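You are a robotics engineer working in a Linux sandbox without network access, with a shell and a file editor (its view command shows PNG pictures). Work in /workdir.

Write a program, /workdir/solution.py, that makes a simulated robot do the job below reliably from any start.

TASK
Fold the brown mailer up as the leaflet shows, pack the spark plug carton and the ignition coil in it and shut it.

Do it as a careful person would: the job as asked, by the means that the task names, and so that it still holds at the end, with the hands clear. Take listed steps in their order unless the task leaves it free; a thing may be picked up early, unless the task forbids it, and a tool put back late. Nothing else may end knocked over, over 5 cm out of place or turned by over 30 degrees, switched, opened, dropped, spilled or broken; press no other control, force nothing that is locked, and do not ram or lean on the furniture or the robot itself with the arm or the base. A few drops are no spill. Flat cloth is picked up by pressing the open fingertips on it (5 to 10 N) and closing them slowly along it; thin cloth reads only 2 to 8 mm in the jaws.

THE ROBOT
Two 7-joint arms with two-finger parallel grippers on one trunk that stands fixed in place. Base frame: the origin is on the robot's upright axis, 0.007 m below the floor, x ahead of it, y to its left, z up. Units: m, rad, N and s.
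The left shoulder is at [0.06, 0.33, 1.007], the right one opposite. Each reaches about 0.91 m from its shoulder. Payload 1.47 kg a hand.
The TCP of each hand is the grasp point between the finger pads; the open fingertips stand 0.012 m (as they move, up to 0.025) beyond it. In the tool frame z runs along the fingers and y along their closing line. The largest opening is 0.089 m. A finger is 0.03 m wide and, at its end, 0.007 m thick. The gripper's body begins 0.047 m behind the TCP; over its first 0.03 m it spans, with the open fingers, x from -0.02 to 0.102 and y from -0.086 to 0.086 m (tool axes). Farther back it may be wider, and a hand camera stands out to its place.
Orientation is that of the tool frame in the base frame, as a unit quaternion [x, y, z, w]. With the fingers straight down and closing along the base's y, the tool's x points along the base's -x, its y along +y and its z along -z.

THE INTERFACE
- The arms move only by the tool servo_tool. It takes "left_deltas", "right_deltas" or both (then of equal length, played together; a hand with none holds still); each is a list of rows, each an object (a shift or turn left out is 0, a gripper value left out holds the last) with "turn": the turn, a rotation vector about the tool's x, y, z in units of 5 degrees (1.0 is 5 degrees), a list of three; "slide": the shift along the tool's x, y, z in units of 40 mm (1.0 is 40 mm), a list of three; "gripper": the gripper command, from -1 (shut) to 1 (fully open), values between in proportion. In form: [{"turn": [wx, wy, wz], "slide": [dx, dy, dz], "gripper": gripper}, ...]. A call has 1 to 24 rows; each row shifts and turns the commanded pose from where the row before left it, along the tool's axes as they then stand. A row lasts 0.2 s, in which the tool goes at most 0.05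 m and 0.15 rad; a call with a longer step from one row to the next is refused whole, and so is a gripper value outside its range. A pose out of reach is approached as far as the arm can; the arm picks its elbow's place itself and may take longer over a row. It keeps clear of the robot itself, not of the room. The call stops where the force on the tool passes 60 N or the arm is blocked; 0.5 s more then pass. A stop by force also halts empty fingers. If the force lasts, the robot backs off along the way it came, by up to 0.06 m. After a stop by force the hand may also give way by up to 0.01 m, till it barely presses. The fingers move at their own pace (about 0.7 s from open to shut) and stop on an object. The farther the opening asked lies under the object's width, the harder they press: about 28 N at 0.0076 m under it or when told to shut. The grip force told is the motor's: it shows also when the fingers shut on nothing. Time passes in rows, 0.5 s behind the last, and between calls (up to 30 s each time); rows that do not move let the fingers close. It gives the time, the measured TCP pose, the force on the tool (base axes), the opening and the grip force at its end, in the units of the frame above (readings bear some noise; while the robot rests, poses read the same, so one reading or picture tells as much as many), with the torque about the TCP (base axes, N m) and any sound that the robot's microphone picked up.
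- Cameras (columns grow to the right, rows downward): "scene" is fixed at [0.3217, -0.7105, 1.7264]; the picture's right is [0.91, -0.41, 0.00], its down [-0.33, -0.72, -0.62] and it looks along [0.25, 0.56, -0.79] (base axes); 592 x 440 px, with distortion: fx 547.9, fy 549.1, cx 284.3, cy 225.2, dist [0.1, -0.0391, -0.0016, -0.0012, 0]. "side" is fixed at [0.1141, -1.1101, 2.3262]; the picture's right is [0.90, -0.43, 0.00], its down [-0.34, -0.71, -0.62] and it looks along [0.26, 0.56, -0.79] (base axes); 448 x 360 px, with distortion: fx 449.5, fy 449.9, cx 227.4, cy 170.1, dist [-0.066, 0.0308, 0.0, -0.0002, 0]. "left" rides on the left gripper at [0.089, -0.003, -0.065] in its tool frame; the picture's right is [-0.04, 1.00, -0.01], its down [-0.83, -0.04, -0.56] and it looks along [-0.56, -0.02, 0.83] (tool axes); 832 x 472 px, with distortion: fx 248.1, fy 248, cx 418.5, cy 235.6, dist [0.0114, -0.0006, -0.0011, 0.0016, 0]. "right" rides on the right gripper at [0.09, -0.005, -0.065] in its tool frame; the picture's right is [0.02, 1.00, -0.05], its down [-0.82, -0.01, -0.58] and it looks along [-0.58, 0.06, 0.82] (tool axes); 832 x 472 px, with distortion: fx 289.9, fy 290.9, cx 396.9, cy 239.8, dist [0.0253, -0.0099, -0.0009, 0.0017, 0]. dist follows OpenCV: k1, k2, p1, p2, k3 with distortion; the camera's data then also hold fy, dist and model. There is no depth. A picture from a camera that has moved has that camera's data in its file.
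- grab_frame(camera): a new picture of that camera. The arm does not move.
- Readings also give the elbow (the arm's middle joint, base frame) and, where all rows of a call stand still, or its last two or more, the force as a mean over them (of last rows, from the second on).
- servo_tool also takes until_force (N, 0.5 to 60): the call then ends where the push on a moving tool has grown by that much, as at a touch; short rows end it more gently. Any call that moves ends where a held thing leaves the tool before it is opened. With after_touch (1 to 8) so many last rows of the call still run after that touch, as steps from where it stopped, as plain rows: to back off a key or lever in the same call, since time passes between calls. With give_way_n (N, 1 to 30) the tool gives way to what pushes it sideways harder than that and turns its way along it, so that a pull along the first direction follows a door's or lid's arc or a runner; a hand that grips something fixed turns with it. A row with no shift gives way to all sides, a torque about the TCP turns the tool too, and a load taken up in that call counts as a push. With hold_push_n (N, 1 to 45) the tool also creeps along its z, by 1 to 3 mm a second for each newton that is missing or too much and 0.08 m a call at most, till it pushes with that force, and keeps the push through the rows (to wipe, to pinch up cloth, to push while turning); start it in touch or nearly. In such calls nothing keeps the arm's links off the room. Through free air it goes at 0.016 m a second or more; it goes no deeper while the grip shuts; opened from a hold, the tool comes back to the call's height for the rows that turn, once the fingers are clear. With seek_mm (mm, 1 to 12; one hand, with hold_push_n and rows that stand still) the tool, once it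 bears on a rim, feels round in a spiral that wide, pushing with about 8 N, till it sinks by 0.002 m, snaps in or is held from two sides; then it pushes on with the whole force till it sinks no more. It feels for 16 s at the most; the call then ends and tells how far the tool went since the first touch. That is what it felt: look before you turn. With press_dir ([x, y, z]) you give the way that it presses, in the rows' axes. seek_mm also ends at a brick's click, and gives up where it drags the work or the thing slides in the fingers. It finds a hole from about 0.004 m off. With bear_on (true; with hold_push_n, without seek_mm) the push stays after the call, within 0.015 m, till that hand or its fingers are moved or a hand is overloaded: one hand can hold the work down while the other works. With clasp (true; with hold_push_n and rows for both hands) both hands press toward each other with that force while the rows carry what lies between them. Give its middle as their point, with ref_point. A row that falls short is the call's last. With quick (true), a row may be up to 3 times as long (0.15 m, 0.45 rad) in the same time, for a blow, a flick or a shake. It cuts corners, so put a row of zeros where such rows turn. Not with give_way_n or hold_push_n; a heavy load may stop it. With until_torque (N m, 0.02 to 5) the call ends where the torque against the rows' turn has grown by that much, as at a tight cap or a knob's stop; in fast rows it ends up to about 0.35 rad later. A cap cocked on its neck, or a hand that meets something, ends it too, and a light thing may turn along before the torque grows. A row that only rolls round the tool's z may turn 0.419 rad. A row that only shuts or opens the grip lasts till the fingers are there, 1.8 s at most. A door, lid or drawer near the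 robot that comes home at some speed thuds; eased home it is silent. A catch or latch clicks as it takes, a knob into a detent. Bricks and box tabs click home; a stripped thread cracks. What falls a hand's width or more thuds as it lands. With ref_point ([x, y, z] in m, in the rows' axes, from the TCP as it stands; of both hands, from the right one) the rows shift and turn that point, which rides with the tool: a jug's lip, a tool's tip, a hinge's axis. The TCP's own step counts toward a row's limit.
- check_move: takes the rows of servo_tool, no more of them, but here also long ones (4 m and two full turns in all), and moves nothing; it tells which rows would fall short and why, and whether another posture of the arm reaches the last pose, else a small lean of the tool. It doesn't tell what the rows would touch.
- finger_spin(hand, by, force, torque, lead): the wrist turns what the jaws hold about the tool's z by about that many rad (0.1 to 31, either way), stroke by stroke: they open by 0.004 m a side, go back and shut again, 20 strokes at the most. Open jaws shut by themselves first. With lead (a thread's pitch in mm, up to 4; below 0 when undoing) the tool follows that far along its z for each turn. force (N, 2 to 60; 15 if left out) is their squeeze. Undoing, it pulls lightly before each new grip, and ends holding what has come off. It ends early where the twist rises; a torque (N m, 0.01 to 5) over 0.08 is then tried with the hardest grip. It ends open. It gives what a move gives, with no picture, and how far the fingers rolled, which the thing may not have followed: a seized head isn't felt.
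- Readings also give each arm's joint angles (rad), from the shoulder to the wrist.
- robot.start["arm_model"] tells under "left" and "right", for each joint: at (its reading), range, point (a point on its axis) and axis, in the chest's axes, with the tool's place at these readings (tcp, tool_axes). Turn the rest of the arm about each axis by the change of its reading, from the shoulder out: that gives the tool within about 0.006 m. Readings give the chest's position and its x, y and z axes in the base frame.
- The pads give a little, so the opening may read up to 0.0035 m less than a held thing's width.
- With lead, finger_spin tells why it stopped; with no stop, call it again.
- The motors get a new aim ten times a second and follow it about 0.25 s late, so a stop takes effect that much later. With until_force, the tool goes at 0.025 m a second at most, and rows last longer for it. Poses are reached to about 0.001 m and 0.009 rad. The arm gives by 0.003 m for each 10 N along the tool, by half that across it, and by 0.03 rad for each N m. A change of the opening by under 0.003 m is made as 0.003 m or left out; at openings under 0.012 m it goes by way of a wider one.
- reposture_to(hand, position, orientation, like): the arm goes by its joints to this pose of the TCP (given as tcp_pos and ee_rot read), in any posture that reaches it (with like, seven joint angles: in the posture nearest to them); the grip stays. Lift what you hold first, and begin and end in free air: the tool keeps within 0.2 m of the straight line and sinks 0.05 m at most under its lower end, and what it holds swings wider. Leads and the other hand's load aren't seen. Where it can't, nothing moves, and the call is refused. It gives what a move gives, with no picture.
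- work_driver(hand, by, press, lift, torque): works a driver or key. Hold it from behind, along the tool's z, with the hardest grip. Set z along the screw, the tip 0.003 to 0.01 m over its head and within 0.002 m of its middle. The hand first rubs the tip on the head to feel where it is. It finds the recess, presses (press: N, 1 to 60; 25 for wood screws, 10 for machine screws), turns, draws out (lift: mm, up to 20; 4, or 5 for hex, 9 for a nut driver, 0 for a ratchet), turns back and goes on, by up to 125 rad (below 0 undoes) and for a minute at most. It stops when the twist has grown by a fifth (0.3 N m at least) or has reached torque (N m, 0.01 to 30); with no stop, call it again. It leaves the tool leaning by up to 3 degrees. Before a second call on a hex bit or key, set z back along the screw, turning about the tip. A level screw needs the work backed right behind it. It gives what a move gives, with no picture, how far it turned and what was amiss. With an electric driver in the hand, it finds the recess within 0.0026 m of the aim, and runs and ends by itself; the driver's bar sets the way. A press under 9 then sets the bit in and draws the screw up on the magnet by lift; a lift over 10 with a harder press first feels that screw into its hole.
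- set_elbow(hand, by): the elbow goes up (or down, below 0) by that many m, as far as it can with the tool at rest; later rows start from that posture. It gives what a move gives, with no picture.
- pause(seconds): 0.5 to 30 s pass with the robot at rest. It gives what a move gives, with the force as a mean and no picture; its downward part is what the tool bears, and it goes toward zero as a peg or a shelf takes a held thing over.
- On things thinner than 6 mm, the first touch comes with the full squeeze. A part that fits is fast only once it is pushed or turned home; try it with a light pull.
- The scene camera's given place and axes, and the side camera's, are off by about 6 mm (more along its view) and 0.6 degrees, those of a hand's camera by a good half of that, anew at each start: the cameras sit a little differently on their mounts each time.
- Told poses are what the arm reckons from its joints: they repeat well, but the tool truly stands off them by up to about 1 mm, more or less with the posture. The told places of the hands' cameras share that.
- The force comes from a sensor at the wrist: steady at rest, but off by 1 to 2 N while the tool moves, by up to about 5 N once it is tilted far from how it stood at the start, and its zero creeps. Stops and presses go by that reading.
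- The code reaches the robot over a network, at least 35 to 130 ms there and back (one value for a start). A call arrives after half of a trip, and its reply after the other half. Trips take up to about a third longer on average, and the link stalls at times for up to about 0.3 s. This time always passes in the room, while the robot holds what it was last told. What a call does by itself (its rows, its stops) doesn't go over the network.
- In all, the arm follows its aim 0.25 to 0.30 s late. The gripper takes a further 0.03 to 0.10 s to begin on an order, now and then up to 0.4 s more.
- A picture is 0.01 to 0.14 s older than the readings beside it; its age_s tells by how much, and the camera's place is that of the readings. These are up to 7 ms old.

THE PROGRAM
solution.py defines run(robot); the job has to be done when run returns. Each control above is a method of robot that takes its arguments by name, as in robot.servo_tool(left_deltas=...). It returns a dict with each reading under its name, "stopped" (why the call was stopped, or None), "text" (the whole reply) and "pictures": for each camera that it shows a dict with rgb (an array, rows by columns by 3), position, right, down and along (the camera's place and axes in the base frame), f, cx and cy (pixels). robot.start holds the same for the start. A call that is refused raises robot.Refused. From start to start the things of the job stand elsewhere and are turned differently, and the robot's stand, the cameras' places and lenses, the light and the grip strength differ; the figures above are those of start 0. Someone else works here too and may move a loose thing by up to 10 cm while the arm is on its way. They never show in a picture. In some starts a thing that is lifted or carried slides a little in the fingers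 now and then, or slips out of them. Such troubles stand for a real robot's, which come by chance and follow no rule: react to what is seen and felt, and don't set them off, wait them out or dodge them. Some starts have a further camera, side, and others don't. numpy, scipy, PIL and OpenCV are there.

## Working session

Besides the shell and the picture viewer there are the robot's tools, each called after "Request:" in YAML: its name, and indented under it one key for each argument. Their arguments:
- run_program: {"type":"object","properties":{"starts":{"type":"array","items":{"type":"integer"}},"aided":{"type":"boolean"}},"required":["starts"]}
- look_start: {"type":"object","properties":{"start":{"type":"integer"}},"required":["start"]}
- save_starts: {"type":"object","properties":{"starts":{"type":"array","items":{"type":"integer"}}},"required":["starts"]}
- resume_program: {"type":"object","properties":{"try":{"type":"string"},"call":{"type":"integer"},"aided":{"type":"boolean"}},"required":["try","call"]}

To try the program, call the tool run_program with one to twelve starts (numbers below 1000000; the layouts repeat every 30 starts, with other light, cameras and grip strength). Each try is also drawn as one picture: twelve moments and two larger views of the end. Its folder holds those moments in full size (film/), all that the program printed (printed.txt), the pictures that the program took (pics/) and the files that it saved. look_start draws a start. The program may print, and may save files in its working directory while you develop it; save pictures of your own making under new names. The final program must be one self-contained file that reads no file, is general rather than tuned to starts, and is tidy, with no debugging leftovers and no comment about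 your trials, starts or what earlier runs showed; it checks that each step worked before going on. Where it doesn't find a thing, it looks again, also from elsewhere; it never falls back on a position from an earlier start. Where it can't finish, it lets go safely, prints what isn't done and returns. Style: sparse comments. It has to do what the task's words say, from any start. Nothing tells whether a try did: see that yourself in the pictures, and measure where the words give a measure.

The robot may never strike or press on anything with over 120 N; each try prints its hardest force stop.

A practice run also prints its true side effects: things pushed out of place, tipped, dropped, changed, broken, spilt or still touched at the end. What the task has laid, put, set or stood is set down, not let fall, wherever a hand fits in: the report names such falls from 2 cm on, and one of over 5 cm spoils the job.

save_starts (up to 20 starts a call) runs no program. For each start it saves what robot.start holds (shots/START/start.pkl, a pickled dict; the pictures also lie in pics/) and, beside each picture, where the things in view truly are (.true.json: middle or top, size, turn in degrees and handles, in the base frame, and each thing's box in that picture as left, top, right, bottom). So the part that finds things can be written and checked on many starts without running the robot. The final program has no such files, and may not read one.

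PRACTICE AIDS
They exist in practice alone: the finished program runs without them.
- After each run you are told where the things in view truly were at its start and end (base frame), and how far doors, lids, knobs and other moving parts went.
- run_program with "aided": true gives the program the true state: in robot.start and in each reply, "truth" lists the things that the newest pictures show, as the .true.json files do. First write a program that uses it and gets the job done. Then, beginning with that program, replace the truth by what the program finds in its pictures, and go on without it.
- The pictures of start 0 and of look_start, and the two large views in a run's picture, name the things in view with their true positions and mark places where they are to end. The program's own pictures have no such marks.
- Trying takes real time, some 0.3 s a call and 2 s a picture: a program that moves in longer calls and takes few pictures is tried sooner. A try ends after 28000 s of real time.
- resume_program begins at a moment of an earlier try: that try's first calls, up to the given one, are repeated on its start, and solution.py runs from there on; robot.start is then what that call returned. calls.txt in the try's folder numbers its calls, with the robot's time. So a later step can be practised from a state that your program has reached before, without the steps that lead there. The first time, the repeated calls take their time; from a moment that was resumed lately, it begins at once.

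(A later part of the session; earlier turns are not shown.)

```bash
cd /workdir && cat dev/m3_fold.py
```

```text
class Job(Bench):
    """The folding. Places are in the mailer's frame, for the right hand; s mirrors them."""

    def expect(self, low, high, *panels):
        self.inspect(*panels)
        for panel in panels:
            if not low <= self.mailer[panel] <= high:
                raise Trouble(f'the fold stands at {self.mailer[panel]:.0f} degrees')

    def nearer_hand(self):
        return RIGHT if self.mailer['y'] < 30 else LEFT

    def folded(self, panel, angle):
        self.mailer[panel] = angle
        self.loose.add(panel)

    def hold(self, s, x, y, lean, above=10, gap=0):
        hands = self.hands
        at = lambda z: self.at(s, (x, y, z), 0, lean, gap, (14, 0))
        hands.go(s, at(85))
        self.confirm()
        hands.go(s, at(above))
        hands.go(s, at(-8), speed=15, until_force=6)
        hands.bear(s, 25)
        self.confirm()

    def hold_flap(self, s):
        self.hold(s, 185, -4, (12, 0), gap=64)

    def let_go(self, s):
        self.hands.go(s, self.hands.raised(s, 145))

    def under_front(self, s, hinge, angle, x):
        radius = hinge + 110.6
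        lean = float(np.clip(25 - (angle - 20) / 2, 0, 25))
        y = hinge - radius * cos(angle) - 1.2 * sin(angle) + 14 * sin(lean)
        return self.at(s, (x, y, radius * sin(angle) - 14 * cos(lean)), 90, (0, -lean), 0, (15, 0))

    def reach_under_front(self, s, x):
        pose = self.under_front(s, 0, 0, x)
        shift = lambda y, z: pose + np.r_[spin(self.box.yaw) @ [0, y], z, 0, 0, 0, 0]
        self.hands.go(s, shift(-14, 110), shift(-14, 32))
        if not self.hands.go(s, shift(-12, 9), shift(3, 0), until_force=10):
            raise Trouble('the finger did not get under the front wall')

    def crease_back(self, attempt, s=RIGHT):
        """Lifting the base against the back wall leaves the lid standing off the table, where a finger gets under it."""
        hands = self.hands
        if 'back' in self.loose:
            self.resume(attempt, 'back')
        self.place_blank()
        self.park(s, 90)
        self.hold(-s, 40, 78, (18, 4), 35)
        self.reach_under_front(s, 55)
        self.folded('back', 21)
        hands.go(s, *[self.under_front(s, 56.2, a, 55) for a in steps(0, 60, 8)], settle=3 + 10 * attempt)
        hands.go(s, *[self.under_front(s, 56.2, a, 55) for a in steps(60, 15, 15)],
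                 self.at(s, (55, -140, 60), 90, (0, -25), 0, (15, 0)), self.parked(s, 90))
        self.let_go(-s)
        self.expect(14, 60, 'back')

    def on_front(self, s, angle):
        return self.at(s, (40, -56.2 - 40 * cos(angle) - sin(angle), 1 + 40 * sin(angle) - cos(angle)), 90, corner=(15, 0))

    def fold_front(self, attempt, s=RIGHT):
        hands, top = self.hands, 156 + 3 * attempt
        self.resume(attempt, 'front')
        if self.mailer['front'] < 10 and misplacement(self.mailer.place(), self.work_place(True)) > 1.3:
            self.place_blank()
        self.park(s, 90)
        self.hold(-s, 45, 14, (14, 0), 35)
        self.reach_under_front(s, 40)
        hands.go(s, *[self.under_front(s, -56.2, a, 40) for a in steps(0, 90, 10)], *[self.on_front(s, a) for a in steps(90, top, 10)])
        hands.wait(10 + 8 * attempt)
        truth(self, 'front over')  #DBG
        hands.go(s, *[self.on_front(s, a) for a in steps(top, 80, 15)],
                 self.at(s, (40, -100, 50), 90), self.at(s, (40, -100, 90), 90), self.parked(s, 90))
        self.let_go(-s)
        self.folded('front', 87)
        for side in NAME:
            self.folded(('front ear', side), -13)
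        self.expect(76, 110, 'front')

    def on_back(self, s, angle, x, radius, off, az, lean):
        along, normal = np.array([0, cos(angle), sin(angle)]), np.array([0, sin(angle), -cos(angle)])
        return self.box.against(s, [x, 56.2, 1.2] + radius * along + off * normal, normal, az, lean)

    def under_tuck(self, s, angle, out=0):
        risen = np.interp(angle, (22, 70), (0, 1))
        return self.on_back(s, angle, 68 - 10 * risen + out, 185 + out / 5, 12, 180, (48, 14 * risen - 14))

    def fold_back(self, attempt, s=RIGHT):
        hands = self.hands
        self.resume(attempt, 'back')
        self.park(s)
        self.hold(-s, 45, 14, (14, 0), 35)
        low = max(self.mailer['back'] - 3, 14)
        hands.go(s, self.under_tuck(s, low, 90) + [0, 0, max(110 - 2 * low, 0), 0, 0, 0, 0], self.under_tuck(s, low, 57))
        hands.go(s, self.under_tuck(s, low), *[self.under_tuck(s, a) for a in steps(low, 92, 8)], speed=120, settle=3)
        truth(self, 'b92', ('scene', NAME[s]))  #DBG
        low = max(low, 32)
        hands.go(s, *[self.under_tuck(s, a) for a in steps(92, low, 12)])
        self.folded('back', low + 5)
        self.let_go(-s)
        self.hold_flap(-s)
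        hands.go(s, *[self.under_tuck(s, a) for a in steps(low, 120, 8)], speed=150)
        truth(self, 'b120', ('scene', NAME[s]))  #DBG
        hands.go(s, self.on_back(s, 135, 50, 150, 2, 180, (35, 0)), self.on_back(s, 135, 40, 100, 1, 90, (5, 5)),
                 self.on_back(s, 135, 40, 45, 1, 90, (0, 5)))
        hands.go(s, self.on_back(s, 157, 40, 36, 1, 90, (0, 5)), speed=40)
        hands.wait(10 + 8 * attempt)
        truth(self, 'back over')  #DBG
        hands.go(s, self.on_back(s, 120, 40, 40, 1, 90, (0, 5)), self.at(s, (60, 125, 50), 90, (15, 0)), speed=80)
        hands.go(s, self.at(s, (220, 125, 110), 90, (15, 0)), self.parked(s, 90))
        self.let_go(-s)
        self.folded('back', 90)
        self.folded('lid', 2)
        for side in NAME:
            self.folded(('back ear', side), -20)
        self.expect(76, 110, 'back')

    def on_front_wall(self, s, z, gap):
        return self.at(s, (45, -56.2, z), 0, (8, 0), gap)

    def pinch(self, s, low=28):
        hands = self.hands
        hands.go(s, self.at(s, (170, -70, 130), 0, (8, 0), 44), self.on_front_wall(s, 90, 44))
        self.confirm()
        hands.go(s, self.on_front_wall(s, 70, 44), self.on_front_wall(s, low, 44), self.on_front_wall(s, low, 0), speed=120, settle=3)
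        if not 1 < hands.measured(s)[6] < 6:
            raise Trouble('the front wall is not between the fingers')
        self.mailer['front'] = 90
        self.confirm(20)

    def unpinch(self, s):
        hands = self.hands
        hands.go(s, np.r_[hands.pose[s][:6], 30], settle=1)
        hands.go(s, self.on_front_wall(s, 80, 30), self.at(s, (170, -70, 130), 0, (8, 0), 30))

    def resume(self, attempt, *panels):
        if attempt:
            self.look(*panels)
            self.inspect(*panels)

    def bring_in(self, attempt, *panels, aside=0):
        self.resume(attempt, *panels)
        goal = self.work_place(False)
        goal[:2] = carried(goal, (aside, 0))
        for _ in range(3):
            if misplacement(self.mailer.place(), goal) < .9:
                return
            s = self.nearer_hand()
            self.pinch(s, 37)
            self.mailer.update(zip(('x', 'y', 'yaw'), goal))
            self.box = self.mailer.frame()
            self.hands.go(s, self.on_front_wall(s, 38, 0), speed=60)
            self.unpinch(s)
            self.inspect()
        raise Trouble('the mailer does not stay in its place')

    def on_ear(self, s, end, angle, z=37):
        radius = np.interp(angle, (90, 140), (31, 38))
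        off = 2 + 6.5 * abs(cos(angle))
        x = 86.7 + radius * cos(angle) + off * sin(angle)
        y = end * (56.2 - radius * sin(angle) + off * cos(angle))
        swing = np.interp(angle, (40, 130), (0, 22 if end > 0 else 0))
        lean = np.interp(angle, (40, 130), (56, 50))
        return self.at(s, (x, y, z), 180 - swing, (lean * cos(swing), -lean * sin(swing)), 0, (15, 0))

    def fold_ears(self, attempt, s):
        hands, ears = self.hands, {1: ('back ear', s), -1: ('front ear', s)}
        self.bring_in(attempt, *ears.values())
        self.park(s)
        self.hold_flap(-s)
        for end, ear in ears.items():
            if self.mailer[ear] < 66:
                at = lambda x, y, z: self.at(s, (x, end * y, z), 180, (56, 0), 0, (15, 0))
                hands.go(s, at(170, 0, 90), at(170, 105, 70), at(118, 105, 37), at(118, 64, 37))
                hands.go(s, *[self.on_ear(s, end, a) for a in steps(0, 150, 12)], speed=60)
                hands.wait(4 + 6 * attempt)
                hands.go(s, self.on_ear(s, end, 125, 42), self.on_ear(s, end, 110, 80), at(120, 0, 90), speed=100)
                self.folded(ear, 81)
                self.confirm()
        self.let_go(-s)
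        self.expect(66, 110, *ears.values())

    def rolled(self, s, angle, pivot):
        x, z = np.array([pivot, 0]) + spin(-angle) @ [45 - pivot, 28]
        return self.at(s, (x, -56.2, z), 0, (8 + angle, 0))

    def under_side(self, s, angle):
        lean = np.interp(angle, (30, 90), (50, 25))
        off = np.interp(angle, (20, 60), (9, 4))
        return self.at(s, (89.5 + 102 * cos(angle) + off * sin(angle), -15, 1.2 + 102 * sin(angle) - off * cos(angle)),
                       180, (lean, 0), 0, (15, 0))

    def raise_side(self, s):
        """One hand tips the mailer by its front wall, so that the other gets under the side wall."""
        hands = self.hands
        pivot = 90 if self.mailer['outer', -s] > 45 else 204
        roll = bearing([pivot + 204, 50])
        beside = lambda z: self.at(s, (225, -15, z), 180, (50, 0), 0, (15, 0))
        hands.move({-s: [self.rolled(-s, roll, pivot)], s: [beside(90), beside(28)]}, settle=2)
        hands.go(s, self.under_side(s, 20))
        hands.go(-s, self.rolled(-s, 0, pivot), speed=60)
        hands.go(s, *[self.under_side(s, a) for a in steps(20, 100, 10)], speed=100, settle=3)
        truth(self, 'side up', ('scene', NAME[s]))  #DBG

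    def inner_wall(self, angle, radius):
        """A point on the inner wall's face, and its normal, when it is bent over by this angle."""
        top = min(.75 * angle, 90)
        normal = np.array([cos(angle), 0, sin(angle)])
        hinge = np.array([89.5 - 6 * sin(top), 0, 55.6 + 6 * cos(top)])
        return hinge + radius * np.array([-sin(angle), 0, cos(angle)]) + 1.2 * normal, normal

    def over_side(self, s, angle):
        point, normal = self.inner_wall(angle, np.interp(angle, (40, 105), (27, 13)))
        return self.box.against(s, point - [0, 12, 0], normal, 180, (np.interp(angle, (20, 80), (35, 60)), 0))

    def lock_side(self, s):
        """One hand backs the outer wall while the other sweeps the inner wall down until its tabs click."""
        hands = self.hands
        inside = lambda x, z: self.at(-s, (-x, 0, z), 0, (28, 0), 0, (-15, 0))
        sweep = lambda angle: inside(*self.inner_wall(angle, 33)[0][::2])
        beside = lambda x, z, corner: self.at(s, (x, -4, z), 180, (55, 0), 0, (15 * corner, 0))
        hands.go(s, *[self.over_side(s, a) for a in steps(20, 115, 10)], speed=80)
        hands.go(-s, *[self.on_front_wall(-s, z, 30) for z in (28, 28, 80)], inside(20, 95), inside(48, 80), sweep(112))
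        hands.go(s, beside(85, 62, -1), beside(112, 58, -1), beside(97, 46, 1), beside(91, 44, 1), speed=100)
        hands.clicks = 0
        hands.go(-s, *[sweep(a) for a in steps(112, 160, 10)], speed=50)
        for extra in (0, 3, 6):
            hands.go(s, beside(97, 46, 1), beside(91, 44, 1), speed=100) if extra else None
            hands.go(-s, inside(76, 22), inside(84, 27), inside(92 + extra, 29), speed=25, settle=2)
            hands.go(-s, inside(83.5, 26), inside(83.5, 26), inside(83.5, 14.5), speed=25, settle=2)
            truth(self, 'dragged', (NAME[s],))  #DBG
            hands.go(s, beside(96, 46, 1), beside(112, 58, -1))
            if hands.clicks < 2:
                hands.go(s, beside(95, 64, -1), beside(83.5, 64, -1))
                hands.go(s, beside(83.5, 53.5 - extra, -1), speed=20, settle=2)
                hands.go(s, beside(85, 66, -1), beside(112, 60, -1))
            if hands.clicks >= 2:
                break
        hands.go(-s, inside(75, 25), inside(60, 110), self.at(-s, (120, -30, 130), 0, (20, 0)))

    def fold_side(self, attempt, s):
        self.bring_in(attempt)
        self.park(s)
        self.pinch(-s)
        self.raise_side(s)
        self.lock_side(s)
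        for name in ('outer', 'top', 'inner', 'front ear', 'back ear'):
            self.mailer[name, s] = 90
            self.loose.discard((name, s))
        self.expect(84, 100, ('outer', s))

    def holds(self, name):
        """Whether the last pictures show the item in the mailer; notes on which side it lies."""
        floor = np.mgrid[-72:73:3, -48:49:3, 16:17].reshape(3, -1).T
        floor = floor[floor[:, 0] * self.packed['carton'] < -5] if name == 'coil' else floor
        points = self.box.point(floor)
        for view in self.seen:
            warmth = sample(view.warmth, view.project(points))
            shown = (warmth < .75 if name == 'coil' else warmth > 1.7) & ~self.mailer.hides(view.camera()[0], points)
            log('holds', name, shown.sum())  #DBG
            if shown.sum() > 40:
                self.packed[name] = RIGHT if floor[shown, 0].mean() > 0 else LEFT
        return name in self.packed

    def load(self, name):
        hands = self.hands
        self.stand_back()
        s, item, lean = self.pick(name)
        if lean != (10, 0):
            self.put_aside(s, name, item, lean, self.table.under(self.mailer, 90))
            s, item, lean = self.pick(name)
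        gap, height = hands.pose[s][6], hands.pose[s][2] - self.mailer['z']
        hands.go(s, self.at(s, (260, -20, height), 215, (-8, -6), gap), self.at(s, (200, -20, height), 240, (-5, -9), gap), speed=150)
        self.confirm(25)
        x = -27 * s * self.packed['carton'] if self.packed else 30
        at = lambda y, z: self.at(s, (x, y, z), 270, (0, -10), gap)
        hands.go(s, *[self.at(s, (x, -20, z), 265, (0, -10), gap) for x, z in ((160, height), (135, 76))], at(-10, 76), at(0, 70), speed=120)
        hands.go(s, at(0, 30), until_force=5)
        self.set_down(s, at(min(53 - item['length'] / 2, 8), height - 33.6))
        hands.go(s, self.at(s, (110, -20, 95), 265, (0, -10), hands.pose[s][6]), self.parked(s, 180))

    def pack(self, attempt, name):
        self.bring_in(attempt)
        if attempt and self.holds(name):
            return
        item = self.find(name)
        if self.crowding(self.choose_grip(item)[3]):
            self.inspect()
            self.bring_in(0, aside=-70 * np.sign(self.box.local(item.frame().origin)[0]))
        self.load(name)
        self.inspect()
        if not self.holds(name):
            raise Trouble(f'the {name} is not seen in the mailer')

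    def through_wing(self, s, out, gap):
        return self.at(s, (69 + out * sin(70), 58, 108 + out * cos(70)), 180, (70, 0), gap)

    def on_tuck(self, s, angle, x):
        y, z = np.array([57, 165.3]) + spin(angle) @ [3.5, 38]
        return self.at(s, (x, y + 25, z - 2.3), 0, (15, 0), 44, (15, 0))

    def fold_tuck(self, attempt):
        """The tuck flap is only creased lightly: its spring against the front wall is what keeps the lid shut."""
        hands = self.hands
        over = lambda *tip: self.at(s, tip, 0, (15, 0), 44)
        self.bring_in(attempt, 'tuck')
        s = self.nearer_hand()
        self.park(-s)
        hands.go(-s, self.at(-s, (200, 58, 160), 180, (60, 0), 40), self.through_wing(-s, 75, 40))
        self.confirm()
        hands.go(-s, self.through_wing(-s, 0, 40), self.through_wing(-s, 0, 0), settle=3)
        hands.go(s, over(150, 10, 245), over(20, 100, 240), self.on_tuck(s, -20, 0))
        hands.go(s, *[self.on_tuck(s, a, 0) for a in steps(-20, 100 + 5 * attempt, 15)], speed=50)
        hands.go(s, over(0, 55, 230), over(170, 0, 220))
        hands.go(-s, *[self.through_wing(-s, out, 16) for out in (0, 0, 80)], self.parked(-s, 180))
        self.folded('tuck', 42)
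        self.expect(28, 75, 'tuck')

    def on_wing(self, s, angle):
        off = 2 + 6.5 * abs(cos(angle))
        return self.at(s, (80 + 35 * cos(angle) + off * sin(angle), 57 - 35 * sin(angle) + off * cos(angle), 103), 180,
                       (np.interp(angle, (20, 120), (45, 62)), 0), 0, (15, 0))

    def fold_wing(self, attempt, s):
        hands, top = self.hands, 170 + 3 * attempt
        at = lambda x, y: self.at(s, (x, y, 103), 180, (45, 0), 0, (15, 0))
        self.bring_in(attempt, ('wing', s))
        self.park(s)
        self.pinch(-s, 37)
        hands.go(s, at(142, 50), at(138, 80), at(116, 80))
        hands.go(s, *[self.on_wing(s, a) for a in steps(0, top, 12)], speed=60)
        hands.wait(6 + 8 * attempt)
        truth(self, 'wing over', ('scene', NAME[s]))  #DBG
        hands.go(s, *[self.on_wing(s, a) for a in steps(top, 80, 20)], at(140, 10), speed=100)
        self.folded(('wing', s), 91)
        self.unpinch(-s)
        hands.go(s, self.parked(s, 180))
        self.expect(80, 115, ('wing', s))

    def astride(self, s, lid, tuck, slack=0):
        """One fingertip on the lid and the other on the tuck flap, when they stand at these angles."""
        lean = np.interp(lid, (45, 64), (0, 12))
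        front = [0, 109.7] + spin(tuck) @ [3.5, np.interp(lid, (10, 50, 72), (36, 32, 22))]
        span = (3.5 - front[0]) / cos(lid - lean) + slack
        y, z = np.array([56.2, 55.6]) + spin(lid) @ front + spin(lean) @ [span / 2, -2.3]
        return self.at(s, (62, y, z), 0, (20, -lean), span - 4.6, (15, 0))

    def on_lid(self, s, angle):
        y, z = np.array([56.2, 55.6]) + spin(angle) @ [3.5, 62] - spin(12) @ [32.3, 2.3]
        return self.at(s, (62, y, z), 0, (20, -12), 60, (15, 0))

    def shut_lid(self, attempt):
        hands = self.hands
        self.bring_in(attempt, 'lid')
        s = self.nearer_hand()
        pin = lambda *tip: self.at(-s, tip, 270, (0, -6), 50, (-15, 0))
        over = lambda *tip: self.at(s, tip, 0, (20, 0), 44)
        self.park(-s)
        hands.go(-s, self.at(-s, (170, -70, 130), 200, (8, 0), 40), pin(110, -65, 110), pin(48, -52, 90))
        self.confirm()
        hands.go(-s, pin(48, -52, 66))
        if hands.go(-s, pin(48, -52, 46), speed=15, until_force=5):
            raise Trouble('the front wall was not felt')
        hands.bear(-s, 32)
        self.confirm()
        hands.go(s, over(170, 40, 230), over(55, 55, 230), self.on_tuck(s, 35, 62))
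        hands.go(s, *[self.on_tuck(s, a, 62) for a in steps(35, 80, 15)], self.astride(s, 8, 95, 8),
                 *[self.astride(s, a, min(117, 180 - a)) for a in steps(6, 72, 6)], speed=40)
        truth(self, 'lid 72', ('scene', NAME[-s]))  #DBG
        hands.go(s, self.on_lid(s, 79), speed=30)
        hands.go(-s, pin(48, -58, 85), pin(110, -75, 110), self.at(-s, (170, -70, 130), 200, (8, 0), 40))
        hands.go(s, *[self.on_lid(s, a) for a in steps(79, 100, 6)], speed=20, settle=10)
        self.let_go(s)
        self.mailer.update(lid=91, tuck=88)
        self.loose.clear()
        self.expect(85, 115, 'lid')

    def retreat(self):
        """Lets go of whatever is held and draws the hands back."""
        hands = self.hands
        for s in NAME:
            if hands.carrying and hands.read(s, 'grip_force') > 3 and hands.measured(s)[6] > 12:
                self.set_down(s, hands.raised(s, self.mailer['z'] + 8 - hands.pose[s][2]))
        hands.carrying = False
        for s in sorted(NAME, key=lambda s: -hands.pose[s][2]):
            if self.table and hands.pose[s][2] < self.mailer['z'] + 220:
                gap = hands.measured(s)[6]
                hands.go(s, np.r_[hands.pose[s][:6], min(gap + 12, OPEN)], settle=2)
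                hands.go(s, hands.pose[s] - np.r_[90 * axes(hands.pose[s])[:, 2], 0, 0, 0, 0], speed=80)
                hands.go(s, hands.raised(s, max(self.mailer['z'] + 150 - hands.pose[s][2], 0)))
                self.step_aside(s, 200)
        if self.table:
            self.stand_back()

    def persist(self, name, stage):
        for attempt in range(5):
            try:
                stage(attempt)
                return True
            except (Trouble, self.hands.robot.Refused) as trouble:
                print(f'{name}: {trouble}')
            try:
                self.retreat()
            except (Trouble, self.hands.robot.Refused) as trouble:
                print(f'drawing back: {trouble}')
                log('RETREAT', trouble)  #DBG
        return False

    def stages(self):
        yield 'find the mailer', self.survey
        yield 'crease the back wall', self.crease_back
        yield 'fold the front wall', self.fold_front
        yield 'fold the back wall', self.fold_back
        for s in (RIGHT, LEFT):
            yield f'fold the {NAME[s]} ears', partial(self.fold_ears, s=s)
        for s in (LEFT, RIGHT):
            yield f'fold the {NAME[s]} side wall', partial(self.fold_side, s=s)
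        for name in ('carton', 'coil'):
            yield f'pack the {name}', partial(self.pack, name=name)
        yield 'fold the tuck flap', self.fold_tuck
        for s in (RIGHT, LEFT):
            yield f'fold the {NAME[s]} wing', partial(self.fold_wing, s=s)
        yield 'shut the lid', self.shut_lid
```

```bash
cd /workdir && cat dev/m0_motion.py dev/m4_run.py dev/dbg.py dev/x_all.py dev/x_len.py dev/x_exp.py ed.py
```

```text
import re
from functools import partial

import cv2
import numpy as np
from scipy import ndimage
from scipy.spatial.transform import Rotation

RIGHT, LEFT = 1, -1
NAME = {RIGHT: 'right', LEFT: 'left'}
SHOULDER = {RIGHT: np.array([60., -330.]), LEFT: np.array([60., 330.])}
OPEN = 88.8
STAND = 170  # the front of the plate that carries the arms


class Trouble(Exception):
    """A step did not work."""


def unit(v):
    v = np.asarray(v, float)
    return v / np.linalg.norm(v)


def sin(deg):
    return np.sin(np.radians(deg))


def cos(deg):
    return np.cos(np.radians(deg))


def bearing(v):
    return np.degrees(np.arctan2(v[1], v[0]))


def wrap(deg):
    return (deg + 180) % 360 - 180


def turn(rotvec):
    return cv2.Rodrigues(np.radians(np.asarray(rotvec, float)))[0]


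def spin(deg):
    return np.array([[cos(deg), -sin(deg)], [sin(deg), cos(deg)]])


def steps(a, b, size):
    return np.linspace(a, b, int(abs(b - a) / size) + 2)[1:]


def axes(pose):
    return turn([-pose[5], pose[4], 0]) @ turn([0, 0, pose[3]]) @ np.diag([1., -1., -1.])


def tip_length(gap):
    return np.sqrt(55 ** 2 - (gap / 2 - 9) ** 2) - 29.9


def tcp(pose):
    return pose[:3] - axes(pose)[:, 2] * tip_length(pose[6])


class Arm:
    def __init__(self, model, chest):
        self.at, self.range = np.array(model['at']), np.array(model['range'])
        self.points = np.array(model['point']) + chest
        self.axis = np.array([unit(a) for a in model['axis']])
        self.tcp = np.array(model['tcp']) + chest
        self.tool = Rotation.from_matrix(np.array(model['tool_axes']).T).as_matrix()

    def forward(self, q):
        turns = Rotation.from_rotvec(self.axis * (q - self.at)[:, None]).as_matrix()
        R, shift, points, axis = np.eye(3), np.zeros(3), np.zeros((7, 3)), np.zeros((7, 3))
        for i in range(7):
            points[i], axis[i] = R @ self.points[i] + shift, R @ self.axis[i]
            R = R @ turns[i]
            shift = points[i] - R @ self.points[i]
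        return R @ self.tcp + shift, R @ self.tool, points, axis

    def toward(self, q, pose, rounds, free=1):
        goal, R = tcp(pose) / 1000, axes(pose)
        for _ in range(rounds):
            p, tool, points, axis = self.forward(q)
            error = np.r_[goal - p, .3 * cv2.Rodrigues(R @ tool.T)[0].ravel()]
            if np.linalg.norm(error) < 1e-3:
                break
            J = np.vstack([np.cross(axis, p - points).T, .3 * axis.T]) * free
            step = J.T @ np.linalg.solve(J @ J.T + 1e-4 * np.eye(6), error)
            q = q + step * min(1, .4 / abs(step).max())
        return q

    def postures(self, pose):
        """Sets of joint angles for a pose, with the upper arm turned more or less."""
        heading = np.radians(bearing(pose[:3] / 1000 - self.points[0])) * self.axis[0, 2]
        for swivel in np.linspace(-1.5, .3, 7):
            q = self.toward(np.array([heading - swivel, 0, swivel, 2, 0, 1.1, 0]), pose, 25, np.arange(7) != 2)
            q[6] = np.radians(wrap(np.degrees(q[6])))
            yield np.clip(q, *self.range.T)

    def housing(self, q, poses):
        """Where the side of the elbow's housing goes while the servo follows these poses."""
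        for pose in poses:
            q = self.toward(q, pose, 4)
            _, _, points, axis = self.forward(q)
            yield points[3] * 1000 + 80 * axis[3]


class Hands:
    def __init__(self, robot):
        self.robot, self.reply, self.clicks, self.carrying, self.pose = robot, robot.start, 0, False, {}
        self.arm = {s: Arm(self.reply['arm_model'][NAME[s]], self.reply['chest position']) for s in NAME}
        self.pose = {s: self.measured(s) for s in NAME}
        self.room, self.free_height = lambda points: 450 - points[:, 1], 900

    def read(self, s, what):
        return np.array(self.reply[f'{NAME[s]}_{what}'], float)

    def measured(self, s):
        R = Rotation.from_quat(self.read(s, 'ee_rot')).as_matrix()
        gap = float(np.clip(self.read(s, 'width') * 1000, 0, OPEN))
        flat = np.hypot(R[0, 2], R[1, 2]) + 1e-12
        lean = -R[:2, 2] / flat * bearing([-R[2, 2], flat])
        az = bearing(turn([lean[1], -lean[0], 0]) @ R[:, 0])
        tip = self.read(s, 'tcp_pos') * 1000 + R[:, 2] * tip_length(gap)
        near = self.pose[s][3] if self.pose else bearing(tip[:2] - SHOULDER[s]) - s * np.degrees(self.read(s, 'joint angles')[6])
        return np.r_[tip, near + wrap(az - near), lean, gap]

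    def rows(self, ways, speed):
        count = max(map(len, ways.values()))
        at, out = {s: self.pose[s] for s in ways}, []
        for k in range(count):
            to = {s: way[min(k, len(way) - 1)] for s, way in ways.items()}
            need = 0
            for s in ways:
                d = to[s] - at[s]
                far = max(np.linalg.norm(d[:3]), np.linalg.norm(tcp(to[s]) - tcp(at[s])))
                need = max(need, far / (.2 * speed), np.linalg.norm(d[3:6]) / 7.5, abs(d[6]) / 20)
            n = int(need) + 1
            out += [{s: at[s] + (to[s] - at[s]) * i / n for s in ways} for i in range(1, n + 1)]
            at = to
        return out

    def move(self, ways, speed=200, settle=0, **options):
        rows = self.rows(ways, speed)
        if LEFT in ways and self.pose[LEFT][2] > self.free_height:
            self.spare_wall([row[LEFT] for row in rows])
        rows += rows[-1:] * settle
        while rows:
            deltas = {s: [] for s in ways}
            for row in rows[:24]:
                for s, to in row.items():
                    R = axes(self.pose[s])
                    delta = {'slide': (R.T @ (tcp(to) - tcp(self.pose[s])) / 40).tolist(),
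                             'turn': (Rotation.from_matrix(R.T @ axes(to)).as_rotvec(degrees=True) / 5).tolist()}
                    if abs(to[6] - self.pose[s][6]) > 1e-6:
                        delta['gripper'] = float(np.clip(2 * to[6] / OPEN - 1, -1, 1))
                    deltas[s].append(delta)
                    self.pose[s] = to
            self.reply = self.robot.servo_tool(**{NAME[s] + '_deltas': d for s, d in deltas.items()}, **options)
            trace(self, ways, options)  #DBG
            stopped = self.reply['stopped']
            self.clicks += sum(line.count('click') for line in self.reply['text'].split('\n') if line.startswith('heard'))
            for s in ways:
                self.track(s, stopped, options)
            if not stopped:
                rows = rows[24:]
            elif 'left the tool' in stopped and not self.carrying:
                row = re.search(r'row (\d+)', stopped)
                rows = rows[int(row[1]) - 1 if row else min(len(rows), 24) - 1:]
            elif 'until_force' in options and 'left the tool' not in stopped:
                return False
            else:
                raise Trouble(f'a move was stopped: {stopped}')
        return True

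    def track(self, s, stopped, options):
        """Rows are relative, so the pose last commanded has to be kept known."""
        error = np.r_[(self.measured(s) - self.pose[s])[:6], 0]
        free = np.linalg.norm(self.read(s, 'wrist_force')) < 3.5
        if stopped or free and np.linalg.norm(error) > 2.5:
            self.pose[s] = self.pose[s] + error
        elif 'hold_push_n' in options:
            self.pose[s] = self.pose[s] + error - np.r_[self.read(s, 'wrist_force') * [.15, .15, .3], 0, 0, 0, 0]

    def awkwardness(self, s, q, poses):
        room = self.room(np.array(list(self.arm[s].housing(q, poses))))
        missed = np.linalg.norm(self.arm[s].forward(q)[0] * 1000 - tcp(poses[0]))
        return max(70 - room.min(), 0) + max(90 - room[-1], 0) + 8 * abs(q[2]) + 10 * max(missed - 8, 0)

    def reposture(self, s, pose, like):
        pose = np.r_[pose[:6], self.pose[s][6]]
        try:
            self.reply = self.robot.reposture_to(hand=NAME[s], position=(tcp(pose) / 1000).tolist(), like=like.tolist(),
                                                 orientation=Rotation.from_matrix(axes(pose)).as_quat().tolist())
        except self.robot.Refused as refusal:
            log('refused', s, pose, like, refusal)  #DBG
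            return
        self.pose[s] = pose
        trace(self, [s], 'R')  #DBG
        self.track(s, self.reply['stopped'], {})

    def spare_wall(self, poses):
        """Before a move through free air, sets the left elbow so that it stays off the wall."""
        cost = partial(self.awkwardness, LEFT, poses=[self.pose[LEFT]] + poses)
        now = cost(self.read(LEFT, 'joint angles'))
        if now > 20:
            like = min(self.arm[LEFT].postures(self.pose[LEFT]), key=cost)
            if cost(like) < now - 15:
                self.reposture(LEFT, self.pose[LEFT], like)

    def swing(self, s, pose):
        """Goes by the joints, which also resets an elbow that has wandered."""
        like = min(self.arm[s].postures(pose), key=partial(self.awkwardness, s, poses=[pose]))
        if abs(self.read(s, 'joint angles') - like).max() > .2:
            self.reposture(s, pose, like)
        if abs(pose - self.pose[s]).max() > .1:
            self.go(s, pose)

    def go(self, s, *poses, **options):
        return self.move({s: poses}, **options)

    def raised(self, s, by):
        return self.pose[s] + [0, 0, by, 0, 0, 0, 0]

    def bear(self, s, force):
        down = unit(np.r_[.3 * unit(SHOULDER[s] - self.pose[s][:2]), -1])
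        self.go(s, self.pose[s], settle=4, hold_push_n=force, bear_on=True,
                press_dir=(axes(self.pose[s]).T @ down).tolist())

    def wait(self, seconds):
        self.reply = self.robot.pause(seconds=seconds)


class Frame:
    """The mailer's axes: x to its right, y toward its lid, z up from the table."""

    def __init__(self, origin, yaw):
        self.origin, self.yaw = np.array(origin, float), yaw

    def point(self, p):
        return self.origin + np.asarray(p, float) @ turn([0, 0, self.yaw]).T

    def local(self, p):
        return (np.asarray(p, float) - self.origin) @ turn([0, 0, self.yaw])

    def pose(self, s, tip, az=0, lean=(0, 0), gap=0, corner=(0, 0)):
        """A pose given for the right hand; it is mirrored for the left one."""
        pose = np.r_[self.point([s * tip[0], tip[1], tip[2]]), self.yaw + 90 + s * (az - 90),
                     spin(self.yaw) @ [s * lean[0], lean[1]], gap]
        pose[:3] -= axes(pose) @ [corner[0], s * corner[1], 0]
        return pose

    def against(self, s, point, normal, az=0, lean=(0, 0)):
        """The pose in which the shut fingertips just touch a face."""
        pose = self.pose(s, point, az, lean)
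        normal = turn([0, 0, self.yaw]) @ unit([s * normal[0], normal[1], normal[2]])
        pose[:3] += normal * (abs(normal @ axes(pose)) @ [13.7, 4.2, -2.3] + 2.3)
        return pose



def run(robot):
    job = Job(robot)
    stages = list(job.stages())
    for k, (name, stage) in enumerate(stages):
        if not job.persist(name, stage):
            print('Not done:', ', '.join(name for name, _ in stages[k:]))
            return
    print('The mailer is folded, packed and shut.')


import pickle, traceback
LOG, TR, REC = open('log.txt', 'w'), open('trace.txt', 'w'), open('looks.pkl', 'wb')
JOB = []
def log(*a):
    print(*[np.round(x, 1).tolist() if isinstance(x, (np.ndarray, float, np.number)) else x for x in a], file=LOG); LOG.flush()
def trace(h, ways, options):
    r = h.reply
    ex = [l for l in r['text'].split('\n') if not l.startswith(('clock', 'left_', 'right_', 'chest', 'stops so', 'left joints', 'right joints'))]
    ex = [l for l in ex if 'force on the tool changed' not in l and ('left the tool' not in l or h.carrying)]
    if ex: log('  !', r['clock'], ex)
    b = JOB[0].box if JOB and getattr(JOB[0], 'box', None) else Frame([0, 0, 0], 0)
    f = lambda v, n=0: ' '.join('%.*f' % (n, x) for x in v)
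    for s in ways:
        m = h.measured(s)
        print(h.robot.n, '%.1f' % r['clock'], NAME[s][0], 'tip', f(b.local(m[:3]), 1), '| err', f((m - h.pose[s])[:3] @ turn([0, 0, b.yaw]), 1), f((m - h.pose[s])[3:6]), '| F', f(h.read(s, 'wrist_force') @ turn([0, 0, b.yaw]), 1),
              '| w %.1f' % m[6], '| q', f(h.read(s, 'joint angles'), 1), '| el %.2f' % h.read(s, 'elbow')[1], 'STOP' if r['stopped'] else '', 'R' * (options == 'R'), file=TR)
    TR.flush()
TRUE = {'front': 'front wall', 'back': 'back wall', 'lid': 'lid', 'tuck': 'tuck flap'}
for _s in NAME:
    for _k, _n in (('front ear',) * 2, ('back ear',) * 2, ('outer', 'outer wall'), ('top', 'wall top'), ('inner', 'inner wall'), ('wing', 'lid wing')):
        TRUE[_k, _s] = NAME[_s] + ' ' + _n
short = lambda n: ''.join(w[0] for w in n.split())
class Counter:
    def __init__(self, robot, n=0): self.r = robot; self.n = n; self.pics = 0; self.start = robot.start; self.Refused = robot.Refused; self.T = {}; self.fresh = {}; self.note(robot.start)
    def note(self, r):
        if r.get('truth'):
            new = {t['name'].replace('brown mailer ', ''): t for t in r['truth']}
            self.T.update(new); self.fresh.update(new)
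    def __getattr__(self, k):
        def f(**a):
            self.n += 1; self.pics += k == 'grab_frame'
            r = getattr(self.r, k)(**a)
            if k == 'grab_frame': self.note(r)
            else: self.fresh = {}
            return r
        return f
SAID = {}
def truth(job, tag='', cams=('scene',)):
    r = job.hands.robot
    if not r.T or not hasattr(job, 'box'): return
    for c in cams: r.grab_frame(camera=c)
    A = {short(n): t['now'] for n, t in r.fresh.items() if t.get('now') is not None and abs(t['now'] - SAID.get(short(n), 0)) > 2}
    SAID.update(A); m = r.T['brown mailer']
    log('  ', tag, r.n, 'off', job.box.local(np.array(m['centre']) * 1000) - [0, 0, 1.2], wrap(m['yaw'] - job.box.yaw), m.get('tilt') or '', ' '.join('%s=%.0f' % kv for kv in sorted(A.items())))
def state(job):
    return dict(tints={s: t and float(t) for s, t in job.tints.items()}, hands=[job.hands.measured(s).tolist() for s in NAME], mailer=dict(job.mailer), loose=set(job.loose), mounts={s: m.tolist() for s, m in job.mounts.items()}, items={n: dict(i) for n, i in job.items.items()}, packed=dict(job.packed),
                table=(job.table.frame.origin.tolist(), job.table.frame.yaw, job.table.length, job.table.depth) if job.table else None)
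def record(job, kind, before, **more):
    r = job.hands.robot
    pickle.dump(dict(kind=kind, call=r.n, pics=r.pics, before=before, after=state(job), truth=dict(r.T), fresh=list(r.fresh), **more), REC); REC.flush()
_look = Bench.look
def look(self, *panels):
    before = state(self); r = self.hands.robot
    try:
        moved = _look(self, *panels)
    except Trouble:
        log('LOOKFAIL', r.n); raise
    finally:
        record(self, 'look', before, by=traceback.extract_stack()[-2].name, panels=panels)
    if r.T: truth(self, 'look %.0f %d/%d' % (moved, *self.mailer.agreement(self.seen)), ())
    elif moved > 12 or self.mailer.agreement(self.seen)[1] > 8: log('seen', r.n, 'moved', moved, '%d/%d' % self.mailer.agreement(self.seen))
    for p in panels:
        t = r.fresh[TRUE[p]]['now'] if TRUE[p] in r.fresh else None
        log('   measure', short(TRUE[p]), '%.0f' % self.mailer[p] + ('' if t is None else '/%.0f' % t))
        if LENIENT: self.mailer[p] = before['mailer'][p] if t is None else t
    return moved
Bench.look = look
def restore(job, st):
    job.mailer.update(st['mailer']); job.loose = st['loose']; job.tints = st.get('tints', job.tints); job.packed = st['packed']; job.box = job.mailer.frame()
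    for s in NAME: job.mounts[s][:] = st['mounts'][s]; job.hands.pose[s][6] *= job.hands.pose[s][6] > 3
    job.items = {n: Item(**v) for n, v in st['items'].items()}
    t = job.table = Table.__new__(Table); t.frame = Frame(*st['table'][:2]); t.length, t.depth = st['table'][2:]
    t.room = np.float32(np.maximum(450 - t.inside(t.GRID)[1], 0))
    job.mind_wall()
_init, _stages = Job.__init__, Job.stages
def init(self, robot):
    _init(self, Counter(robot, RESUME['call'] if RESUME else 0)); JOB.append(self)
    if RESUME: restore(self, RESUME['after'])
def stages(job):
    def logged(k, name, stage, attempt):
        log('STAGE', '%d%s' % (k, "'" * attempt), name, 'call', job.hands.robot.n, 't', job.hands.reply['clock']); record(job, 'stage', None, k=k)
        try: stage(attempt)
        except Exception as e:
            log('FAILED', job.hands.robot.n, traceback.format_exc()[-600:] if not isinstance(e, Trouble) else e); truth(job, 'failed', ('scene',)); raise
        if k == len(full) - 1: log('DONE', job.hands.reply['clock'])
    full = list(_stages(job))
    return [(name, partial(logged, k, name, stage)) for k, (name, stage) in enumerate(full) if (RESUME['k'] if RESUME else 0) <= k < UNTIL]
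Job.__init__, Job.stages = init, stages
LENIENT = False
LENIENT = True
def run(robot):
    self = job = Job(Counter(robot, 244)); JOB.append(job); restore(job, RESUME['after']); hands = job.hands; s = RIGHT
    job.look(); log(job.mailer['back'], job.mailer['tipped'])
    for a, x in ((18, 80), (18, 68), (26, 68), (36, 68), (50, 68), (70, 68)):
        hands.go(s, self.on_back(s, a, x), speed=100); truth(self, 'a%d' % a, ('right', 'left'))
def edit(p,*pairs):
    p='/workdir/dev/'+p+'.py'; s=open(p).read()
    for a,b in pairs:
        if isinstance(a,tuple): a=s[s.index(a[0]):s.index(a[1],s.index(a[0]))]
        assert s.count(a)==1,(p,a,s.count(a)); s=s.replace(a,b)
    open(p,'w').write(s)
```

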